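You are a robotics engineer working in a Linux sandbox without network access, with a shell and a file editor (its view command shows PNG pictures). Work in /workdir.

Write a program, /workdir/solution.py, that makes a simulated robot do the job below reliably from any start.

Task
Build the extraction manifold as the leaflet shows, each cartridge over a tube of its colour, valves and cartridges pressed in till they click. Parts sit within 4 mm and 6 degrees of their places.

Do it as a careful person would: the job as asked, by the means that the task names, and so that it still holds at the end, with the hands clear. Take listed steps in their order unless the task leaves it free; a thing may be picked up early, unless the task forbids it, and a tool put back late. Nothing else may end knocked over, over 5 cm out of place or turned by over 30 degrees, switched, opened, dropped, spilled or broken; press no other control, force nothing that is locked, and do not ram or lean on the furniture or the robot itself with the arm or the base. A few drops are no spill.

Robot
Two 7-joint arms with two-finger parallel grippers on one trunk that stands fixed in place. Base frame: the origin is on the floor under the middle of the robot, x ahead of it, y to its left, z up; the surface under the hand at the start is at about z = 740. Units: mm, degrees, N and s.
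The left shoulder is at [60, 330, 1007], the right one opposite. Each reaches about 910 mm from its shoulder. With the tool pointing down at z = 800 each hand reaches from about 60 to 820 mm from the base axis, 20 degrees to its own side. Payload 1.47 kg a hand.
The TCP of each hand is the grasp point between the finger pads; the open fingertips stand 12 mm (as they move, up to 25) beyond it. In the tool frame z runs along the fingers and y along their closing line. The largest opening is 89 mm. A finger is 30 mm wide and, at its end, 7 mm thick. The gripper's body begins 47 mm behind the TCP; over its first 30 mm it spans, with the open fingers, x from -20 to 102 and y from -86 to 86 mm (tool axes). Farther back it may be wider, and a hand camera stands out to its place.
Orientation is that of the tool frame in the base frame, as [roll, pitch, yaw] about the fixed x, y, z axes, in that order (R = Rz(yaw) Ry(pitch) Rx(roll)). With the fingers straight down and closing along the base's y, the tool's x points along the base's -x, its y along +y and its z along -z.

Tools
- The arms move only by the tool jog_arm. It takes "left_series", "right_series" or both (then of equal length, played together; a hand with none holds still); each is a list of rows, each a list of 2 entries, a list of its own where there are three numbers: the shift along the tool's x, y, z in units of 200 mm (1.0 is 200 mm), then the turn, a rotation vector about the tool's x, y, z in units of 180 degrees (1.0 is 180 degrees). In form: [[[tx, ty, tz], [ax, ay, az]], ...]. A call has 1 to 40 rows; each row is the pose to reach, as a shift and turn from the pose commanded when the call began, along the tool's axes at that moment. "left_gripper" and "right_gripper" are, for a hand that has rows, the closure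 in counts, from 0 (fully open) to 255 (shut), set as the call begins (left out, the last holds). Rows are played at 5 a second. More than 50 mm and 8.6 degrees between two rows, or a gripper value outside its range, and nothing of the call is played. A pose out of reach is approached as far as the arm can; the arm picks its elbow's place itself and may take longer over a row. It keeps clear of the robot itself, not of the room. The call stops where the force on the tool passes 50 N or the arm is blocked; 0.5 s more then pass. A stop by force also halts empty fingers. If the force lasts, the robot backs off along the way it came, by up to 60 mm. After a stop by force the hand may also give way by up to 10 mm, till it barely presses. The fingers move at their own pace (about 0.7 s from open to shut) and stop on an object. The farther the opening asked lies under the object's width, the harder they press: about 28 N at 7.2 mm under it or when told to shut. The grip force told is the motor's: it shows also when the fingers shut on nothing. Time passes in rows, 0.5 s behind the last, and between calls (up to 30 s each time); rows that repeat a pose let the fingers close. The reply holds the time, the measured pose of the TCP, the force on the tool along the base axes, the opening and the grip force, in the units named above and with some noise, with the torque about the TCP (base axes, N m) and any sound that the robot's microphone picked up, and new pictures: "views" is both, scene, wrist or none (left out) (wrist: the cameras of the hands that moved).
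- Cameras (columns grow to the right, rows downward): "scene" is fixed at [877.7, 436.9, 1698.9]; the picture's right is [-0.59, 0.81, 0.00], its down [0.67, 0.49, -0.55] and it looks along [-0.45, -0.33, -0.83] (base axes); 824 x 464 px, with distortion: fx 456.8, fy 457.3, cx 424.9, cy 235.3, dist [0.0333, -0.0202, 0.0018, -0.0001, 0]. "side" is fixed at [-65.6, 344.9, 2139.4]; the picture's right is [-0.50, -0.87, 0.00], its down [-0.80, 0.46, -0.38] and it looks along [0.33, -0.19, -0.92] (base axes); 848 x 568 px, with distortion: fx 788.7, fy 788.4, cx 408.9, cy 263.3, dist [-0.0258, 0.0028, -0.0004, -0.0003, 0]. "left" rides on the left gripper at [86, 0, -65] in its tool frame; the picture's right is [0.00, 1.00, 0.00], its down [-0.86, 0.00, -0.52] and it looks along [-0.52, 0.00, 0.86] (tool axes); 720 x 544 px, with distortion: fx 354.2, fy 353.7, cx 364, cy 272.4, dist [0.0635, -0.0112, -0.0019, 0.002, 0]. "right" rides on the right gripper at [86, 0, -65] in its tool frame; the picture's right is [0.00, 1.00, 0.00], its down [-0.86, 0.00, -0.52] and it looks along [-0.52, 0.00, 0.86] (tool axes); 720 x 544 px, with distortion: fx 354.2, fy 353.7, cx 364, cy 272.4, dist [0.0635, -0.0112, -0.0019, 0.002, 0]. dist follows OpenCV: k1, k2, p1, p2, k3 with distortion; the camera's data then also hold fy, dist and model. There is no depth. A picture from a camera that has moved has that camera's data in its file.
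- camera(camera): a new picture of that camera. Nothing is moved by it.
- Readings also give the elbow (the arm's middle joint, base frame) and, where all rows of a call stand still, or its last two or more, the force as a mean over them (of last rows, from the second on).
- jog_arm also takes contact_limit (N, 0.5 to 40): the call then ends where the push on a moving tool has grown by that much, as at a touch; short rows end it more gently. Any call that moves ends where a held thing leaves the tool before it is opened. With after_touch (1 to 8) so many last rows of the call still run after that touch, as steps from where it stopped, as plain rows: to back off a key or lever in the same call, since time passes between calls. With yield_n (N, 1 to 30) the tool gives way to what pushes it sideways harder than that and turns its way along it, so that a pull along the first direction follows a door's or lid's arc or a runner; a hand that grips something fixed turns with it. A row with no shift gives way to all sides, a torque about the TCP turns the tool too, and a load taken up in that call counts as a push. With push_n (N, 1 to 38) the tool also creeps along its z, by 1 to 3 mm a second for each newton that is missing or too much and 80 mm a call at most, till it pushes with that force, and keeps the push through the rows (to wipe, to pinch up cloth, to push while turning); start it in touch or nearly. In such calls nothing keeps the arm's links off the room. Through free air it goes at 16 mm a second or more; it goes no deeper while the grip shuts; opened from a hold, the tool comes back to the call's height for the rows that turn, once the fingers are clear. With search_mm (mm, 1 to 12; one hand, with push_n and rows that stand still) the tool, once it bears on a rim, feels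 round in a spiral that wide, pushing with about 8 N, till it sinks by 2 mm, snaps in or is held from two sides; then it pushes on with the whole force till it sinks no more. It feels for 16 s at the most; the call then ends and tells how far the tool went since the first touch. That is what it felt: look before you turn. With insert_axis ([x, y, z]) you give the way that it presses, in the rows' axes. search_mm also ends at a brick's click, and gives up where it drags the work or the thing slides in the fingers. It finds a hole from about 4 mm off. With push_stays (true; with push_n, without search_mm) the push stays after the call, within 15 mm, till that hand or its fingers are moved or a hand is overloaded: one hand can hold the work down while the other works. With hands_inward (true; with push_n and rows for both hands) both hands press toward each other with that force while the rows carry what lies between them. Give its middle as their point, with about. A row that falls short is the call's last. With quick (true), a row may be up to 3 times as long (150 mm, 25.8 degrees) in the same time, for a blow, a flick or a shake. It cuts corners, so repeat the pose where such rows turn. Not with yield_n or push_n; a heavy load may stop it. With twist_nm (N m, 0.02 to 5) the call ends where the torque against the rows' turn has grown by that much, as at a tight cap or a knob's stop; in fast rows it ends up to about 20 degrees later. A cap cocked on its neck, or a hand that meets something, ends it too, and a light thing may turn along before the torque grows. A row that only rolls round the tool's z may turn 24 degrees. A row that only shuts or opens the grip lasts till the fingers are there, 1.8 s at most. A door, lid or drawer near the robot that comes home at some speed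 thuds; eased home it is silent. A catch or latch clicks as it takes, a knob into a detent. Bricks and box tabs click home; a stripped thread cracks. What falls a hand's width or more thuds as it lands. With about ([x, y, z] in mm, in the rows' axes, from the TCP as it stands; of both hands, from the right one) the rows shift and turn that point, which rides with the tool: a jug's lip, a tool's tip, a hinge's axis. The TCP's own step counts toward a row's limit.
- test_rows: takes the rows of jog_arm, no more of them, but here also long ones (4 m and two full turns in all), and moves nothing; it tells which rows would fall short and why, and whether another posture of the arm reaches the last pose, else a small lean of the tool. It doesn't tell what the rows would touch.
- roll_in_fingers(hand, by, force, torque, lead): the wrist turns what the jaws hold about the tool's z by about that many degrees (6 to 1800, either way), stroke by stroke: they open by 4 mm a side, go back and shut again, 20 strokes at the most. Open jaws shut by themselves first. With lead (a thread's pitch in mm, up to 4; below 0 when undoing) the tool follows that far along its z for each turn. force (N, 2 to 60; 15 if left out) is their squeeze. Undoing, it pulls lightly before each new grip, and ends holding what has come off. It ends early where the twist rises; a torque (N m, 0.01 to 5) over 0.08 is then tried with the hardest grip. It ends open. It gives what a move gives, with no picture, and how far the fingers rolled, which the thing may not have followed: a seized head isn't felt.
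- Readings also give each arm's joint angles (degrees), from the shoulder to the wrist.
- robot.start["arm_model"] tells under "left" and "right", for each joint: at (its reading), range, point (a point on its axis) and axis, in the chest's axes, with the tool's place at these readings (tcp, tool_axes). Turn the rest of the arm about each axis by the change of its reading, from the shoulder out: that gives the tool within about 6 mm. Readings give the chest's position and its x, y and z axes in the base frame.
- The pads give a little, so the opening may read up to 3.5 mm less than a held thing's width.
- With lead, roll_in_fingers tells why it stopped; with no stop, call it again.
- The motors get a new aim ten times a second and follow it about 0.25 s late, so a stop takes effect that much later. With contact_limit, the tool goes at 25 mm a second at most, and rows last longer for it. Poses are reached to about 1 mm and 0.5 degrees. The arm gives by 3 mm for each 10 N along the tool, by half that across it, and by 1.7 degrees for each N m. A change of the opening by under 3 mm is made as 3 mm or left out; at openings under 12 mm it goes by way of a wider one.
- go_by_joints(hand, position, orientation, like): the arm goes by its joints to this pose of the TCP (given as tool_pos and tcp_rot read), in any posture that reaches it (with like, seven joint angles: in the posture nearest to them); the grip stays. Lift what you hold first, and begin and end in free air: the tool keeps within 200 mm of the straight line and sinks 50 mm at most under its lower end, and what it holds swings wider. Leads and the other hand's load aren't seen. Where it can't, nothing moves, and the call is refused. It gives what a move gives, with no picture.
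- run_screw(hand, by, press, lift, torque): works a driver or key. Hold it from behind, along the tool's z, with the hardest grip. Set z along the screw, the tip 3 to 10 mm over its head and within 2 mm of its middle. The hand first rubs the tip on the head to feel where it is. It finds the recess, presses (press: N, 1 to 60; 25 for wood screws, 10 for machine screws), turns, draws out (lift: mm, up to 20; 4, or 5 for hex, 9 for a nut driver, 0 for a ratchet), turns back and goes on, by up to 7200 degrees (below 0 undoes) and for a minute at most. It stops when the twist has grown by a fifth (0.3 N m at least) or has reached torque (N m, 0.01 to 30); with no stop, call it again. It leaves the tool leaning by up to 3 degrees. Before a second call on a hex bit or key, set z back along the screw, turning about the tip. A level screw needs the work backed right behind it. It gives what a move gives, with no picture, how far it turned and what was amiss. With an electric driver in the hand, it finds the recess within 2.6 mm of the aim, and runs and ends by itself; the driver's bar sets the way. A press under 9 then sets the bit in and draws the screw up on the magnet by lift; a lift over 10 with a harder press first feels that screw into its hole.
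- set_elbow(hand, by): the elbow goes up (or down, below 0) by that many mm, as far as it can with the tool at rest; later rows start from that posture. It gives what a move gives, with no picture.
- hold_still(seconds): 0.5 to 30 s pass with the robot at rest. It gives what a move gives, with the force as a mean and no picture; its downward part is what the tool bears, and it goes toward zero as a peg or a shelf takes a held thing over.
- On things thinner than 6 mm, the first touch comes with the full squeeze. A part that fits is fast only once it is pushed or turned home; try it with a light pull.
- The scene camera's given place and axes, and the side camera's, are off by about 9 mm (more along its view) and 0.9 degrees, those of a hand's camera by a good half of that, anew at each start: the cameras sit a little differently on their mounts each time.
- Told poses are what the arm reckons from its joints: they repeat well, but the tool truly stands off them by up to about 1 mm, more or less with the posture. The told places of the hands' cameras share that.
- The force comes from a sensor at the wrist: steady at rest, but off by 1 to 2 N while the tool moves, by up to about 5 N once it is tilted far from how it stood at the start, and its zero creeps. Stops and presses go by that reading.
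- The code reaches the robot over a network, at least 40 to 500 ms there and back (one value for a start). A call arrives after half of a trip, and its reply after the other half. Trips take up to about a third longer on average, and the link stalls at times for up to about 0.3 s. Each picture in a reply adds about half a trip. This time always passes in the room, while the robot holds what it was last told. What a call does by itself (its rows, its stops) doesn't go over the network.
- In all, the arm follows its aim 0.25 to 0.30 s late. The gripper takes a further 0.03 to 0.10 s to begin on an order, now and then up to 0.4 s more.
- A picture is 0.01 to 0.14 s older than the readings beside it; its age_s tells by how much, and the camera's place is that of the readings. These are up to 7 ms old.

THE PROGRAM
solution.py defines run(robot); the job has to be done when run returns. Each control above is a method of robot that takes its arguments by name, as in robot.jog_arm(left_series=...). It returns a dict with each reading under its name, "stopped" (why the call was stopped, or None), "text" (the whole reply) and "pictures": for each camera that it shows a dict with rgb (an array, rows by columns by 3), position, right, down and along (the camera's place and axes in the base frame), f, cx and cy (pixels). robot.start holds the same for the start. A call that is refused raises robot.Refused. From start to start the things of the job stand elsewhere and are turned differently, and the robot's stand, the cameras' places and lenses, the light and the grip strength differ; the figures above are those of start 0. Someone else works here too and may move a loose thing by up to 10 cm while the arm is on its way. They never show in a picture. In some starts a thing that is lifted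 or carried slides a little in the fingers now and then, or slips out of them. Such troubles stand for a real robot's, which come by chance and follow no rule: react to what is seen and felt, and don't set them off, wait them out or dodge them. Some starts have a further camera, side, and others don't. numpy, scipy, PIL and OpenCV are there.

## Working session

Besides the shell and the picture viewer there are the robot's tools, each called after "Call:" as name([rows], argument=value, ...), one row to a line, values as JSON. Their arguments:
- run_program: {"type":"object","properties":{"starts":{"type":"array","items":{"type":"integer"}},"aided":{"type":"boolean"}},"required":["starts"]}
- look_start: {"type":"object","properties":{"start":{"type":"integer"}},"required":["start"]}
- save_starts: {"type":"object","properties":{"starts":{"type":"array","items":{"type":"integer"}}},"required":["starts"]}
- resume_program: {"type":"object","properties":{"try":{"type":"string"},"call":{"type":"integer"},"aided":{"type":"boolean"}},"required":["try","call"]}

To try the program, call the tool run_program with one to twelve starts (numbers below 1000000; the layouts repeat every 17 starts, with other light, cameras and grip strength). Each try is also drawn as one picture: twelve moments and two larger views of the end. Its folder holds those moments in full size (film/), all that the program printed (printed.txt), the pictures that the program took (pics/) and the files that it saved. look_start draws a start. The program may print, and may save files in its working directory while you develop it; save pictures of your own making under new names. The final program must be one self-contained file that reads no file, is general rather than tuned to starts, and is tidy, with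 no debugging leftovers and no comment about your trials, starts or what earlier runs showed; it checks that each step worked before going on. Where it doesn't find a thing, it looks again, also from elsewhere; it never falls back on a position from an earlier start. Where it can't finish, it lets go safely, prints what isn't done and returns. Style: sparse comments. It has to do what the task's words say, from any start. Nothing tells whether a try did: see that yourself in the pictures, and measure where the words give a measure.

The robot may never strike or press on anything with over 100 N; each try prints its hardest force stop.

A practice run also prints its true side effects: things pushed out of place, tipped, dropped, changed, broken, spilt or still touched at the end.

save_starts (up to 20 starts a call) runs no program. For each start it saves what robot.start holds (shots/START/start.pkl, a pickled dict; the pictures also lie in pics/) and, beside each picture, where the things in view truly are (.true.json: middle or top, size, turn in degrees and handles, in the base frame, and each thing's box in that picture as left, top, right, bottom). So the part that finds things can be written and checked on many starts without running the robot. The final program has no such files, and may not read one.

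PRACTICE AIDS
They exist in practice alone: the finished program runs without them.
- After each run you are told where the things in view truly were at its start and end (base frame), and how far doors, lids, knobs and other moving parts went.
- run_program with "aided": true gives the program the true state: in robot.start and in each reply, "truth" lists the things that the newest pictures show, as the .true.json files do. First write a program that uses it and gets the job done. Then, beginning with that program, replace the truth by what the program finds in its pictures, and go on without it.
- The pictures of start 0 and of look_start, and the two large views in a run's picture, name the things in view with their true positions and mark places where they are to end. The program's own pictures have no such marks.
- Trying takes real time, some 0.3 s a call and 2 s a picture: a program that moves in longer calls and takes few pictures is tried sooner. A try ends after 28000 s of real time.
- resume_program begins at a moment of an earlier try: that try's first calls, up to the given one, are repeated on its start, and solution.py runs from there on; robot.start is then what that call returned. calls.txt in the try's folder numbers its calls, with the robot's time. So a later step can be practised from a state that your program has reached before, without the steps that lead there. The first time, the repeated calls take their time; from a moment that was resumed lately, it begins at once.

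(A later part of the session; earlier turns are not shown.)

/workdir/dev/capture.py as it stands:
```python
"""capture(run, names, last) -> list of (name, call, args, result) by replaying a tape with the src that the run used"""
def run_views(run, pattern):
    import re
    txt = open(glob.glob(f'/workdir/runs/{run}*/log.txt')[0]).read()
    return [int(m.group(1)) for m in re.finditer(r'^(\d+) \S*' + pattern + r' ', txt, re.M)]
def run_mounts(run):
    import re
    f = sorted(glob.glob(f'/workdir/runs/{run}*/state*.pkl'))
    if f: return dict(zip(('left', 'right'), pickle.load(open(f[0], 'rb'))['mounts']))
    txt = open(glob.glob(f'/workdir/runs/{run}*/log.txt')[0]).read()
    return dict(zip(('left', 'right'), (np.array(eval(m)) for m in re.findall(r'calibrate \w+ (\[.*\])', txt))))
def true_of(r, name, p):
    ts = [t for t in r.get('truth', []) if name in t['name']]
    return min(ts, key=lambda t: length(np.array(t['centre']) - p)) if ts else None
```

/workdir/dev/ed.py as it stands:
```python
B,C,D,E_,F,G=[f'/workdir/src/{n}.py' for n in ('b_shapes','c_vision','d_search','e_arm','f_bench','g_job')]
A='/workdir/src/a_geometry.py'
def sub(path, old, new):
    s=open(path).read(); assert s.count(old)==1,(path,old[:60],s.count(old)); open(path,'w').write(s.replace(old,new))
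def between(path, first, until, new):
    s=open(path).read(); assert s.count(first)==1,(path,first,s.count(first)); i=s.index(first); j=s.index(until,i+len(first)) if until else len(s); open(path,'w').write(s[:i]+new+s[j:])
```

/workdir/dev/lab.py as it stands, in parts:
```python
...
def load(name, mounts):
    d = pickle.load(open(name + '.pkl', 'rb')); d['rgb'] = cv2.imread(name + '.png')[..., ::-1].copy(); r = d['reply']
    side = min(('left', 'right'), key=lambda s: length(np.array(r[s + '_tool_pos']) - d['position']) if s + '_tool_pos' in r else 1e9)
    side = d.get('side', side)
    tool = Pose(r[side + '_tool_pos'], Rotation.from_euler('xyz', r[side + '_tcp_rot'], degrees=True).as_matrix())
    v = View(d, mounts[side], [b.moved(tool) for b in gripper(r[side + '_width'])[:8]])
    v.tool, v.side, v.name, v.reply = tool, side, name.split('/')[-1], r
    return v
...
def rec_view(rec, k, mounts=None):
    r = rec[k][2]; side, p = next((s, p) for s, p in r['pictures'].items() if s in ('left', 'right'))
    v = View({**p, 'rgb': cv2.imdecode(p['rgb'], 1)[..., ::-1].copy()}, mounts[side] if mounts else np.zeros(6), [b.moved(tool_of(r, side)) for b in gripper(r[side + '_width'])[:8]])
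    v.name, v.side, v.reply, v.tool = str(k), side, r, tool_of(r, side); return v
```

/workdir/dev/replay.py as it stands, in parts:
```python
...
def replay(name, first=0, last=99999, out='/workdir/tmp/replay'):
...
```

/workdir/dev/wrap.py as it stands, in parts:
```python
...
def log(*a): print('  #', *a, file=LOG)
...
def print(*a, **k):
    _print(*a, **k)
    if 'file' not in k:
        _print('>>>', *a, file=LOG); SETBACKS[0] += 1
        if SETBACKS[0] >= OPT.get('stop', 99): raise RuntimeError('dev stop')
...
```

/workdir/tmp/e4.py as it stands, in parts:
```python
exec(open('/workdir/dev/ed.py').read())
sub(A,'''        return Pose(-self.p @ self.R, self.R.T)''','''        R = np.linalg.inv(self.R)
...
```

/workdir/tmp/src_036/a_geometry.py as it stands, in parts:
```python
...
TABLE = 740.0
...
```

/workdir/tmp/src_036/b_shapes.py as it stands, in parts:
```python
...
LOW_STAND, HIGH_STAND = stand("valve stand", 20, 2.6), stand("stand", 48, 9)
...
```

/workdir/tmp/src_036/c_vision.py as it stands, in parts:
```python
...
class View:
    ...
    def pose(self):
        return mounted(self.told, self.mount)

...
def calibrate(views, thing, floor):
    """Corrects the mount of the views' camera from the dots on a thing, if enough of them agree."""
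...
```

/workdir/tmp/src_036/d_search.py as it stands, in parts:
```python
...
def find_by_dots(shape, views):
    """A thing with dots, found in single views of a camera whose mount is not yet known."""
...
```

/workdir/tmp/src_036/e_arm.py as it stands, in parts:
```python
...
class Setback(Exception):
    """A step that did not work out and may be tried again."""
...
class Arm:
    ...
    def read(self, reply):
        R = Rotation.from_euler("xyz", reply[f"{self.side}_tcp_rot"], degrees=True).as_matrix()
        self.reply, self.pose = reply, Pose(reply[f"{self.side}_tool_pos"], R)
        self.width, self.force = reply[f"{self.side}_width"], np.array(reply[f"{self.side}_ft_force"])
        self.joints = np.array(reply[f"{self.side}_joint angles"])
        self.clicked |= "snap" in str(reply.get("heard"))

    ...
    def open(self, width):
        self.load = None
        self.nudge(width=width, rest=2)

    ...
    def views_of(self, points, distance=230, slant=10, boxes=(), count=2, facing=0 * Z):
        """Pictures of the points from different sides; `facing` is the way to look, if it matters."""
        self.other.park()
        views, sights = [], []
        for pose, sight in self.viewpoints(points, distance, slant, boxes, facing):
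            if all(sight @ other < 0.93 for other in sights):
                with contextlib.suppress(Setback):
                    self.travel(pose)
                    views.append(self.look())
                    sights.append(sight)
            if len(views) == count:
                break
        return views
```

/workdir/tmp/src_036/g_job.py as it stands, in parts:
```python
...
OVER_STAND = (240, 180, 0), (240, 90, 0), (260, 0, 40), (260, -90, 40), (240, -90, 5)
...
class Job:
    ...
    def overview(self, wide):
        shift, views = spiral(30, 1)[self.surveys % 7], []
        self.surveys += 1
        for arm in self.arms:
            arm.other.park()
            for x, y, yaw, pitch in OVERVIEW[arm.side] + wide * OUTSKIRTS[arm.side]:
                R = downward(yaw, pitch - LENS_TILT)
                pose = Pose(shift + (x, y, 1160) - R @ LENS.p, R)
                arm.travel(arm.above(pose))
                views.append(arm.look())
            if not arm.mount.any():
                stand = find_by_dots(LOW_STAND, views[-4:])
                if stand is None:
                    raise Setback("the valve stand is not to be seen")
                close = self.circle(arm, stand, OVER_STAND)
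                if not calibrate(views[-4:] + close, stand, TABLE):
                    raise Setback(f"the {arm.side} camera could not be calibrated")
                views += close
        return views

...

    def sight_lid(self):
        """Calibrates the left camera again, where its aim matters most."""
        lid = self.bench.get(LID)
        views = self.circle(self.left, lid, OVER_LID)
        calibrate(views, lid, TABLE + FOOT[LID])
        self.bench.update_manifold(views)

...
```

View /workdir/tmp/m.png

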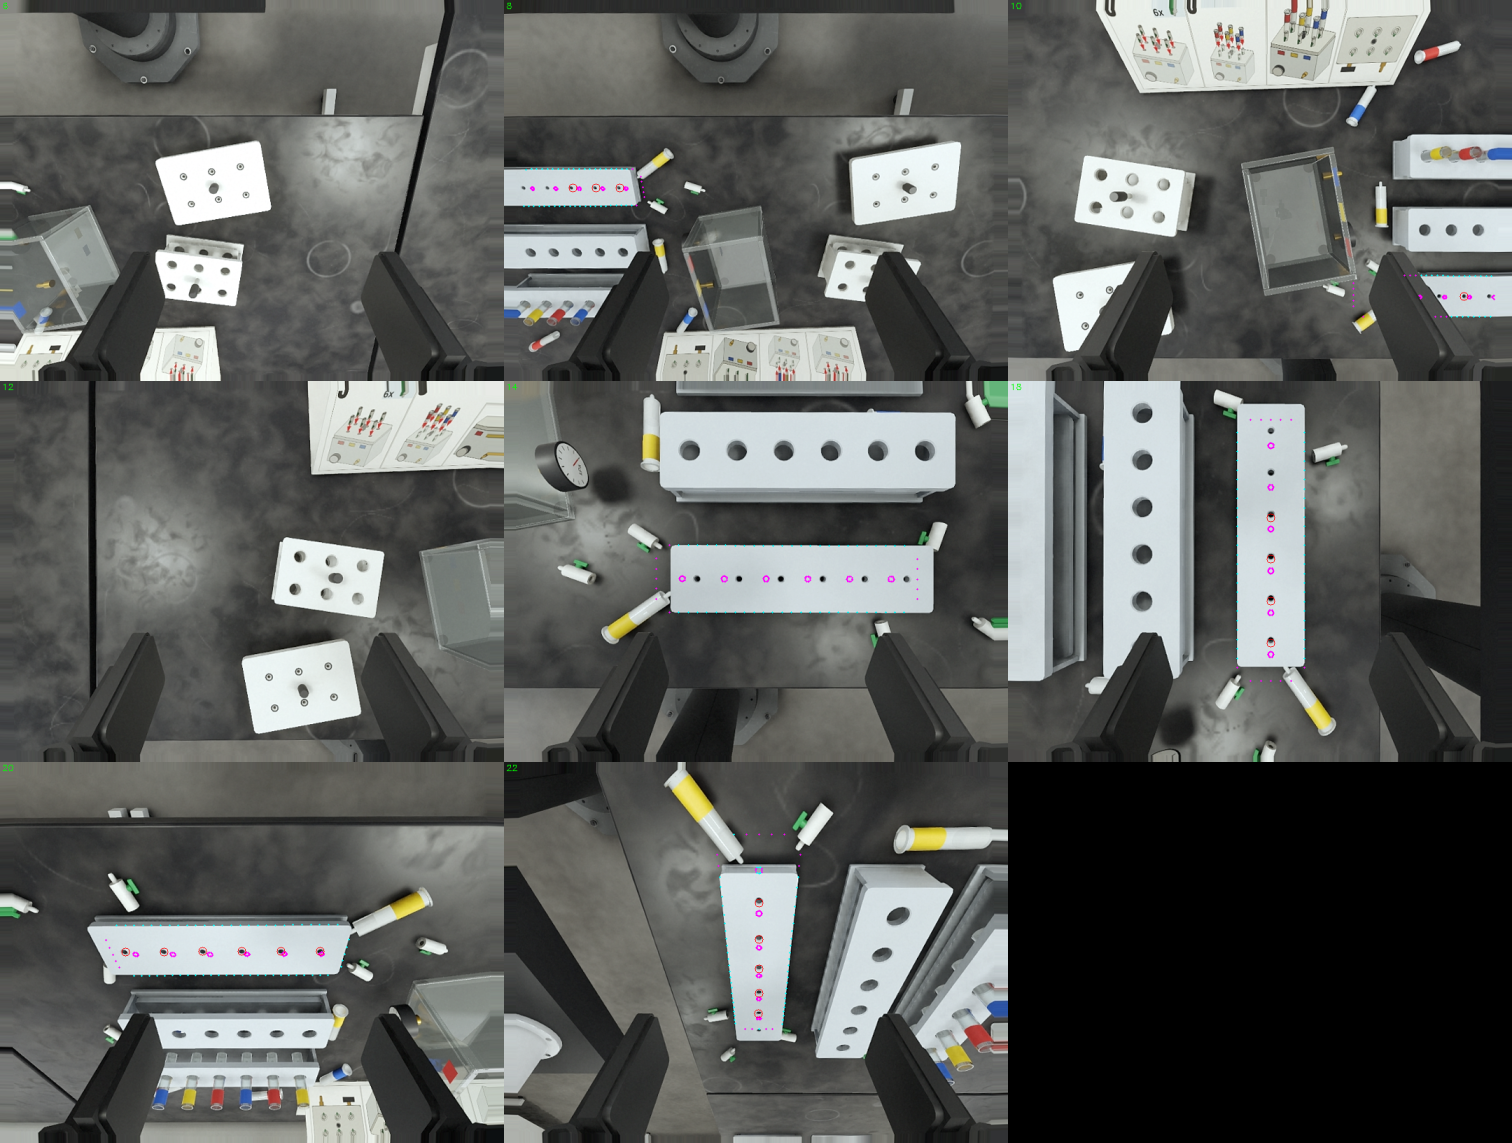

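```bash
cd /workdir && cat > tmp/e5.py <<'E'
exec(open('/workdir/dev/ed.py').read())
between(G,'''                stand = find_by_dots(LOW_STAND, views[-4:])''','''        return views

    def circle''','''                views += self.sight_stand(arm, views[-4:])
''')
sub(G,'''    def sight_lid(self):''','''    def sight_stand(self, arm, views):
        """Calibrates a camera on the valve stand; returns the further pictures."""
        stand = find_by_dots(LOW_STAND, views)
        close = self.circle(arm, stand, OVER_STAND) if stand else []
        stand = close and find_by_dots(LOW_STAND, close)
        if not (stand and calibrate(views + close, stand, TABLE)):
            raise Setback(f"the {arm.side} camera could not be calibrated on the valve stand")
        return close

    def sight_lid(self):''')
E
python3 tmp/e5.py; cat > tmp/c3.py <<'E'
exec(open('/workdir/dev/replay.py').read())
import re
for f in sorted(sum((glob.glob(f'/workdir/runs/{a}*/log.txt') for a in sys.argv[1:]),[])):
    run=f.split('/')[-2]; txt=open(f).read(); T=[]
    with open(f[:-7]+'rec.pkl','rb') as fh:
        while True:
            try: T.append(pickle.load(fh))
            except EOFError: break
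    parts=txt.split('# calibrate')
    for j,part in enumerate(parts[:-1]):
        ks=[int(a) for a in re.findall(r'^(\d+) \S*overview\S*look ',part,re.M)]
        if len(ks)<5 or max(ks)>=len(T) or j>3: continue
        M={'left':np.zeros(6),'right':np.zeros(6)}; V=[rec_view(T,k,M) for k in ks]
        s0=find_by_dots(LOW_STAND,V[:4]); s=find_by_dots(LOW_STAND,V[4:]); ok=calibrate(V,s,TABLE)
        print(run,V[0].side,len(V),s0.pose.p[:2].round(),s.pose.p[:2].round(),ok,V[0].mount,'was',parts[j+1].split('\n')[0],flush=True)
E
timeout 570 python3 tmp/c3.py 036
```

```text
036_start63 left 8 [ 440. -152.] [ 433. -188.] True [-4.   -1.52  3.57  0.13  0.16 -0.03] was  False [0.0, 0.0, 0.0, 0.0, 0.0, 0.0]
036_start63 left 8 [ 439. -152.] [ 433. -188.] True [-4.19 -1.29  3.76  0.2   0.18 -0.16] was  False [0.0, 0.0, 0.0, 0.0, 0.0, 0.0]
036_start63 left 8 [ 440. -151.] [ 439. -188.] True [-3.73 -1.46  3.49  0.15  0.13 -0.03] was  False [0.0, 0.0, 0.0, 0.0, 0.0, 0.0]
036_start63 left 8 [ 440. -152.] [ 439. -188.] True [-3.97 -1.48  3.63  0.14  0.15 -0.1 ] was  False [0.0, 0.0, 0.0, 0.0, 0.0, 0.0]
036_start64 left 9 [ 330. -106.] [ 334. -147.] True [ 2.97  3.57 -3.23 -0.05  0.89 -0.21] was  False [0.0, 0.0, 0.0, 0.0, 0.0, 0.0]
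036_start64 left 9 [ 330. -105.] [ 328. -136.] True [ 3.05  3.37 -3.11 -0.08  0.87 -0.19] was  False [0.0, 0.0, 0.0, 0.0, 0.0, 0.0]
036_start64 left 9 [ 330. -105.] [ 334. -146.] True [ 3.02  2.94 -3.1  -0.16  0.86 -0.22] was  True [3.47, 2.37, -2.68, -0.2, 0.75, 0.19]
036_start64 right 9 [ 333. -140.] [ 336. -141.] True [ 3.07  0.62 -1.67 -0.21 -0.47 -0.19] was  True [3.07, 0.62, -1.67, -0.21, -0.47, -0.19]
036_start65 left 9 [437. -87.] [436. -88.] True [-0.58 -1.64 -0.72 -0.14 -0.25  0.33] was  True [-0.58, -1.64, -0.72, -0.14, -0.25, 0.33]
036_start65 right 9 [435. -93.] [440. -90.] True [ 5.27  1.32 -8.65 -0.01 -0.11 -0.04] was  True [5.27, 1.32, -8.65, -0.01, -0.11, -0.04]
036_start66 left 9 [382. -47.] [383. -47.] True [ 6.56  4.26 -0.95  0.12  0.09 -0.22] was  True [6.55, 4.26, -0.95, 0.12, 0.09, -0.22]
036_start66 right 9 [389. -39.] [388. -43.] True [-4.42 -1.07 -3.96  0.27  0.45 -0.36] was  True [-4.42, -1.08, -3.96, 0.27, 0.45, -0.36]
036_start67 left 9 [ 382. -103.] [ 384. -135.] True [ 0.84 -0.99  8.05 -0.34 -0.06  0.09] was  False [0.0, 0.0, 0.0, 0.0, 0.0, 0.0]
036_start67 left 9 [ 381. -102.] [ 384. -139.] True [ 0.55 -0.44  8.22 -0.23 -0.01  0.05] was  True [0.61, 1.91, 6.63, 0.41, 0.02, -0.5]
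036_start67 right 9 [ 380. -144.] [ 389. -141.] True [3.28 2.24 5.   0.02 0.07 0.71] was  True [3.28, 2.24, 5.0, 0.02, 0.07, 0.71]
036_start68 left 9 [342. -87.] [337. -94.] True [-2.39 -1.11 -5.6   0.59  0.07  0.05] was  True [-2.39, -1.11, -5.6, 0.59, 0.07, 0.05]
036_start68 right 9 [333. -92.] [328. -92.] True [ 1.31  2.14 10.32  0.24  0.32 -0.33] was  True [1.39, 2.17, 10.23, 0.25, 0.3, -0.33]
036_start69 left 9 [383. -84.] [390. -88.] True [-2.12 -1.86 -7.12 -0.1   0.13 -0.79] was  True [-2.11, -1.86, -7.12, -0.1, 0.13, -0.79]
036_start69 right 9 [379. -91.] [389. -89.] True [ 0.04  3.48  2.15 -0.13  0.23 -0.02] was  True [0.04, 3.48, 2.15, -0.13, 0.23, -0.02]
036_start70 left 9 [336. -34.] [331. -44.] True [-3.01 -3.61  5.68  0.04 -0.31 -0.25] was  True [-3.01, -3.61, 5.68, 0.04, -0.31, -0.25]
036_start70 right 9 [340. -43.] [339. -38.] True [ 4.71  0.89 -2.78  0.68 -0.31  0.05] was  True [4.71, 0.89, -2.78, 0.68, -0.31, 0.05]
036_start71 left 9 [385. -79.] [387. -98.] True [-7.93  1.46 -6.45 -0.12 -0.15 -0.03] was  True [-7.93, 1.46, -6.45, -0.12, -0.15, -0.03]
036_start71 right 9 [384. -84.] [379. -89.] True [-3.87 -1.46 -1.23 -0.27 -0.31  0.3 ] was  True [-3.87, -1.46, -1.23, -0.27, -0.31, 0.3]
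036_start73 left 9 [432.   4.] [438.  13.] True [ 1.09  2.29 12.35 -0.08  0.28  0.02] was  True [1.09, 2.29, 12.35, -0.08, 0.28, 0.02]
036_start73 right 7 [434.   3.] [441.   9.] True [ 6.64  2.84 -7.32  0.04  0.11  0.46] was  True [6.64, 2.85, -7.32, 0.04, 0.11, 0.46]
036_start73 left 8 [431.   4.] [434.   3.] True [-0.06  5.62 -1.73  0.22  0.9   0.14] was  True [0.99, 1.91, 12.1, -0.2, 0.25, 0.08]
036_start74 left 9 [440. -88.] [435. -88.] True [ 0.08 -0.11 -4.23  0.4  -0.05  0.09] was  True [0.08, -0.11, -4.23, 0.4, -0.05, 0.09]
036_start74 right 9 [433. -96.] [429. -89.] True [ 5.15  1.32 -4.58 -0.14 -0.01  0.29] was  True [5.15, 1.32, -4.58, -0.14, -0.01, 0.29]
036_start79 left 9 [339.  15.] [340.  15.] True [-4.82 -5.13 -0.76  0.04  0.18 -0.3 ] was  True [-4.82, -5.13, -0.76, 0.04, 0.18, -0.3]
036_start79 right 9 [332.   9.] [336.   8.] True [-2.12  0.29 -0.29 -0.33  0.31 -0.05] was  True [-2.12, 0.29, -0.29, -0.33, 0.31, -0.05]
```

```bash
cd /workdir && cat dev/stats.py; for r in runs/036*; do echo == $r; grep -E "measure_seated.*cartridge" $r/log.txt | tail -6 | awk '{for(i=1;i<=NF;i++){if($i=="dz")printf "%s/", $(i+1); if($i=="lean")printf "%s ", $(i+1)}; printf "(%s) ", $NF}'; echo; grep -c "heard: snap" $r/log.txt; grep -E "^>>>|press height.*(in False|click False)" $r/log.txt | cut -c1-100;  grep -c "straighten>grip" $r/log.txt; done
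```

```text
import sys,re,glob,numpy as np
np.set_printoptions(precision=1,suppress=True,linewidth=200)
for f in sorted(sum((glob.glob(f'/workdir/runs/{a}*/log.txt') for a in sys.argv[1:]),[])):
    t=open(f).read(); print(f.split('/')[-2])
    def errs(key):
        return np.array([[float(x) for x in m.split()] for m in re.findall(r'# '+key+r'.*?TRUE err \[([^\]]*)\]',t)]).reshape(-1,3)
    for key in ('measure_offered','measure_held','find_again lid','find_again tank','inspect_rod valve','inspect_rod \w+ tube'):
        e=errs(key)
        if len(e): print('   ',key,len(e),np.median(e,0),e.std(0))
    s=np.array([[float(x) for x in m.split()] for m in re.findall(r'measure_held valve.*tipshift \[([^\]]*)\]',t)]).reshape(-1,3)
    if len(s): print('    tipshift valve',s[:,0],s[:,1])
    s=np.array([[float(x) for x in m.split()] for m in re.findall(r'measure_held \w+ cart.*tipshift \[([^\]]*)\]',t)]).reshape(-1,3)
    if len(s): print('    tipshift cart',s[:,0],s[:,1])
    print('    put valve tilt',re.findall(r'put =+valve.*tilt (\d+)',t),'press',re.findall(r'press height (\S+) click (\w)',t))
== runs/036_start63

0
>>> Setback: the left camera could not be calibrated
>>> Setback: the left camera could not be calibrated
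>>> Setback: the left camera could not be calibrated
>>> Setback: the left camera could not be calibrated
>>> Setback: the left camera could not be calibrated
>>> Setback: the left camera could not be calibrated
>>> Not done: the rack is not put in
>>> Not done: the red tube is not put in
>>> Not done: the yellow tube is not put in
>>> Not done: the blue tube is not put in
>>> Not done: the red tube is not put in
>>> Not done: the yellow tube is not put in
0
== runs/036_start64
0.2/0.4 (0.75/339) 0.4/0.5 (0.67/330) 0.6/0.2 (0.66/314) 0.2/0.4 (0.73/333) 0.7/0.3 (0.74/341) 0.4/0.6 (0.74/335) 
12
>>> Setback: the left camera could not be calibrated
>>> Setback: the left camera could not be calibrated
0
== runs/036_start65
0.2/0.2 (0.73/311) -0.1/0.8 (0.62/349) 0.1/0.2 (0.65/325) -0.1/0.3 (0.67/314) 0.3/0.3 (0.69/326) 0.1/0.0 (0.66/342) 
12
  # press height -6.4 in True click False goal [549.7 237.  971.3]
0
== runs/036_start66
0.1/0.1 (0.64/344) 0.2/0.2 (0.72/347) 0.1/0.1 (0.75/347) 0.1/0.1 (0.72/336) -0.1/0.2 (0.75/323) -0.2/0.4 (0.75/326) 
12
>>> Setback: the lid slipped out of the left hand
>>> Setback: the right hand does not hold the valve as it should
4
== runs/036_start67
0.2/0.2 (0.58/338) 0.2/0.2 (0.68/327) -0.3/0.3 (0.67/302) 0.6/0.4 (0.67/337) 0.1/0.2 (0.69/337) -0.1/0.5 (0.74/303) 
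12
>>> Setback: the left camera could not be calibrated
0
== runs/036_start68
0.2/0.2 (0.71/340) 0.5/0.3 (0.74/335) 0.2/1.4 (0.81/327) 0.2/0.2 (0.71/325) 0.3/0.2 (0.67/344) 0.0/0.8 (0.77/310) 
12
0
== runs/036_start69
0.8/0.2 (0.54/340) 0.8/0.2 (0.66/336) 0.6/0.1 (0.73/331) 0.7/0.2 (0.66/326) 0.6/0.2 (0.69/345) 0.7/0.5 (0.76/316) 
12
0
== runs/036_start70
0.0/0.1 (0.74/318) 0.3/0.2 (0.78/341) 0.3/0.2 (0.73/344) 0.2/0.1 (0.69/343) 0.3/0.2 (0.67/347) 0.1/0.8 (0.67/333) 
12
0
== runs/036_start71
0.3/0.3 (0.68/335) 0.4/0.4 (0.63/332) 0.3/0.2 (0.69/316) 0.1/0.4 (0.67/334) 0.4/0.4 (0.64/342) 0.2/0.6 (0.55/336) 
12
0
== runs/036_start73
0.0/0.2 (0.54/342) 0.5/0.2 (0.56/345) 0.3/0.2 (0.58/332) -0.2/0.1 (0.68/325) 0.1/0.2 (0.69/337) -0.2/1.7 (0.71/339) 
12
>>> Setback: the left hand did not get hold of the rack
  # press height -6.8 in True click False goal [471.1 255.  971.5]
4
== runs/036_start74
-0.2/0.1 (0.71/313) -0.2/0.2 (0.66/342) 0.2/0.1 (0.66/346) -0.2/0.1 (0.52/345) 0.2/0.1 (0.60/342) 0.0/1.6 (0.55/331) 
12
0
== runs/036_start79
0.5/0.2 (0.58/349) 0.5/0.6 (0.60/352) 0.5/0.1 (0.58/349) 0.3/0.1 (0.77/327) 0.4/0.0 (0.73/321) 0.4/0.6 (0.65/324) 
12
>>> Setback: the lid slipped out of the left hand
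6
```

```bash
cd /workdir && grep -E "find_again (lid|tank)|put ====|calibrate|# survey|>>>" runs/036_start64/log.txt | sed -E 's/ ax \[[^]]*\] x \[[^]]*\]//' | cut -c1-190 | head -60
```

```text
  # calibrate False [0.0, 0.0, 0.0, 0.0, 0.0, 0.0]
>>> Setback: the left camera could not be calibrated
  # calibrate False [0.0, 0.0, 0.0, 0.0, 0.0, 0.0]
>>> Setback: the left camera could not be calibrated
  # calibrate True [3.47, 2.37, -2.68, -0.2, 0.75, 0.19]
  # calibrate True [3.07, 0.62, -1.67, -0.21, -0.47, -0.19]
  # survey valve stand[334, -140]0.97 stand[444, -140]0.77 stand[554, -140]0.65 lid[341, 374]0.87 rack[529, 387]0.84 leaflet[709, 143]0.69 valve[282, 19]0.92 valve[286, -250]0.91 blue cartri
  # find_again tank [546.8 167.5 796.1] yaw -177.3 TRUE err [0.8 0.5 0.1] yaw -177.0 tilt 0 sup 0.92/342 moved [ 1.1  0.2 -0.1]
  # put ====================rack [547.5 152.5 798.6] yaw -177.3 TRUE err [ 0.5  0.5 -0.4] yaw -177.0 tilt 0 sup 0.00/0.0
  # find_again tank [546.5 167.3 796.5] yaw -177.4 TRUE err [0.5 0.3 0.5] yaw -177.0 tilt 0 sup 0.84/76 moved [-0.4 -0.2  0.4]
  # put ====================red tube [594.2 130.9 797.7] TRUE err [ 0.2 -0.1  0.7] yaw 73.0 tilt 0 sup 0.00/0.0
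  # find_again tank [546.4 167.2 795.8] yaw -177.3 TRUE err [ 0.4  0.2 -0.2] yaw -177.0 tilt 0 sup 0.93/91 moved [-0.5 -0.3 -0.3]
  # put ====================yellow tube [548.1 128.6 797.8] TRUE err [-0.9  0.6  0.8] yaw 51.0 tilt 0 sup 0.00/0.0
  # find_again tank [546.5 167.1 795.5] yaw -177.3 TRUE err [ 0.5  0.1 -0.5] yaw -177.0 tilt 0 sup 0.86/109 moved [-0.4 -0.5 -0.5]
  # put ====================blue tube [502.4 126.  797.6] TRUE err [1.4 0.  0.6] yaw 75.0 tilt 0 sup 0.00/0.0
  # find_again tank [546.4 168.  796.1] yaw -177.4 TRUE err [0.4 1.  0.1] yaw -177.0 tilt 0 sup 0.93/57 moved [-0.4  0.5 -0. ]
  # put ====================red tube [591.4 179.  798. ] TRUE err [-0.6  1.   1. ] yaw 167.0 tilt 0 sup 0.00/0.0
  # find_again tank [546.3 167.2 795.6] yaw -177.3 TRUE err [ 0.3  0.2 -0.4] yaw -177.0 tilt 0 sup 0.94/96 moved [-0.5 -0.4 -0.4]
  # put ====================yellow tube [545.6 175.8 798.3] TRUE err [ 0.6 -0.2  1.3] yaw 49.0 tilt 0 sup 0.00/0.0
  # find_again tank [546.7 167.2 795.6] yaw -177.3 TRUE err [ 0.7  0.2 -0.4] yaw -177.0 tilt 0 sup 0.99/72 moved [-0.2 -0.3 -0.5]
  # put ====================blue tube [500.4 174.1 798.1] TRUE err [-0.6  0.1  1.1] yaw 141.0 tilt 0 sup 0.00/0.0
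  # find_again tank [546.6 167.5 795.9] yaw -177.4 TRUE err [ 0.6  0.5 -0.1] yaw -177.0 tilt 0 sup 0.88/324 moved [-0.3  0.1 -0.2]
  # find_again tank [548.1 137.5 795.9] yaw 2.7 sup 0.99/160 moved [ 0.1 -0.1  0.1]
  # find_again tank [548.1 137.6 796.1] yaw 2.7 sup 0.99/160 moved [-0.   0.1  0.1]
  # find_again lid [341.5 373.6 770.9] yaw 127.7 TRUE err [ 0.5 -0.4  0.9] yaw -52.0 tilt 0 sup 1.00/344 moved [ 0.5 -0.7  1.2]
  # put ====================lid [547.4 152.6 857.1] yaw 2.7 TRUE err [-0.6  1.6 -0.9] yaw -177.0 tilt 0 sup 0.00/0.0
  # calibrate True [2.82, 3.62, -3.44, -0.04, 0.93, -0.17]
  # find_again lid [547.9 151.6 858.7] yaw 3.1 TRUE err [-0.1  0.6  0.7] yaw -177.0 tilt 0 sup 0.91/1503 moved [ 0.4 -1.   1.7]
  # find_again lid [547.4 151.2 858.5] yaw 3.2 TRUE err [-0.6  0.2  0.5] yaw -177.0 tilt 0 sup 0.87/155 moved [-0.4 -0.4 -0.2]
  # put ====================valve [500.4 169.1 876.1] TRUE err [0.4 1.1 1.1] yaw 6.0 tilt 3 sup 0.00/0.0
  # find_again lid [546.9 150.8 858.5] yaw 3.1 TRUE err [-0.1 -0.2  0.5] yaw -177.0 tilt 0 sup 0.92/153 moved [-0.5 -0.3  0. ]
  # put ====================valve [545.9 171.3 876.1] TRUE err [-0.1  0.3  1.1] yaw 2.0 tilt 4 sup 0.00/0.0
  # find_again lid [547.3 151.4 858.9] yaw 3.1 TRUE err [0.3 0.4 0.9] yaw -177.0 tilt 0 sup 0.99/139 moved [0.4 0.6 0.3]
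  # put ====================valve [592.2 174.3 876.3] TRUE err [0.2 1.3 1.3] yaw 2.0 tilt 2 sup 0.00/0.0
  # find_again lid [547.1 151.1 858.7] yaw 3.0 TRUE err [0.1 0.1 0.7] yaw -177.0 tilt 0 sup 0.93/113 moved [-0.2 -0.3 -0.2]
  # put ====================valve [502.6 121.2 876.2] TRUE err [0.6 0.2 1.2] yaw 5.0 tilt 2 sup 0.00/0.0
  # find_again lid [546.2 151.  858.7] yaw 3.1 TRUE err [0.2 0.  0.7] yaw -177.0 tilt 0 sup 0.94/108 moved [-0.9 -0.1 -0. ]
  # put ====================valve [547.7 123.6 876.1] TRUE err [-0.3  0.6  1.1] yaw 3.0 tilt 3 sup 0.00/0.0
  # find_again lid [546.4 151.  858.7] yaw 3.1 TRUE err [0.4 0.  0.7] yaw -177.0 tilt 0 sup 0.98/90 moved [ 0.2 -0.   0.1]
  # put ====================valve [593.8 126.  876.1] TRUE err [0.8 1.  1.1] yaw 4.0 tilt 4 sup 0.00/0.0
  # find_again lid [546.3 151.4 858. ] yaw 3.1 TRUE err [0.3 0.4 0. ] yaw -177.0 tilt 0 sup 0.96/368 moved [-0.1  0.3 -0.7]
  # find_again lid [546.  151.2 857.8] yaw 3.1 TRUE err [ 0.   0.2 -0.2] yaw -177.0 tilt 0 sup 0.92/95 moved [-0.3 -0.2 -0.3]
  # put ====================red cartridge [498.9 172.6 921.8] sup 0.00/0.0
  # find_again lid [546.1 151.4 858.2] yaw 3.1 TRUE err [0.1 0.4 0.2] yaw -177.0 tilt 0 sup 1.00/90 moved [0.1 0.2 0.4]
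  # put ====================yellow cartridge [544.9 175.3 922.1] sup 0.00/0.0
  # find_again lid [546.5 151.3 858.5] yaw 3.1 TRUE err [0.5 0.3 0.5] yaw -177.0 tilt 0 sup 1.00/83 moved [ 0.3 -0.   0.3]
  # put ====================blue cartridge [591.2 177.8 922.3] sup 0.00/0.0
  # find_again lid [546.  151.1 858.1] yaw 3.2 TRUE err [0.  0.1 0.1] yaw -177.0 tilt 0 sup 0.91/78 moved [-0.4 -0.3 -0.4]
  # put ====================red cartridge [501.6 124.6 922.1] TRUE err [-0.4  0.6  1.1] yaw -102.0 tilt 1 sup 0.00/0.0
  # find_again lid [546.2 151.1 858.1] yaw 3.1 TRUE err [0.2 0.1 0.1] yaw -177.0 tilt 0 sup 0.99/67 moved [0.1 0.1 0. ]
  # put ====================yellow cartridge [547.6 127.2 922.1] sup 0.00/0.0
  # find_again lid [546.3 151.4 858.3] yaw 3.1 TRUE err [0.3 0.4 0.3] yaw -177.0 tilt 0 sup 1.00/64 moved [0.1 0.2 0.2]
  # put ====================blue cartridge [593.7 129.9 922.2] sup 0.00/0.0
  # find_again lid [546.7 151.2 858.1] yaw 3.1 TRUE err [0.7 0.2 0.1] yaw -177.0 tilt 0 sup 0.99/218 moved [ 0.4 -0.2 -0.3]
```

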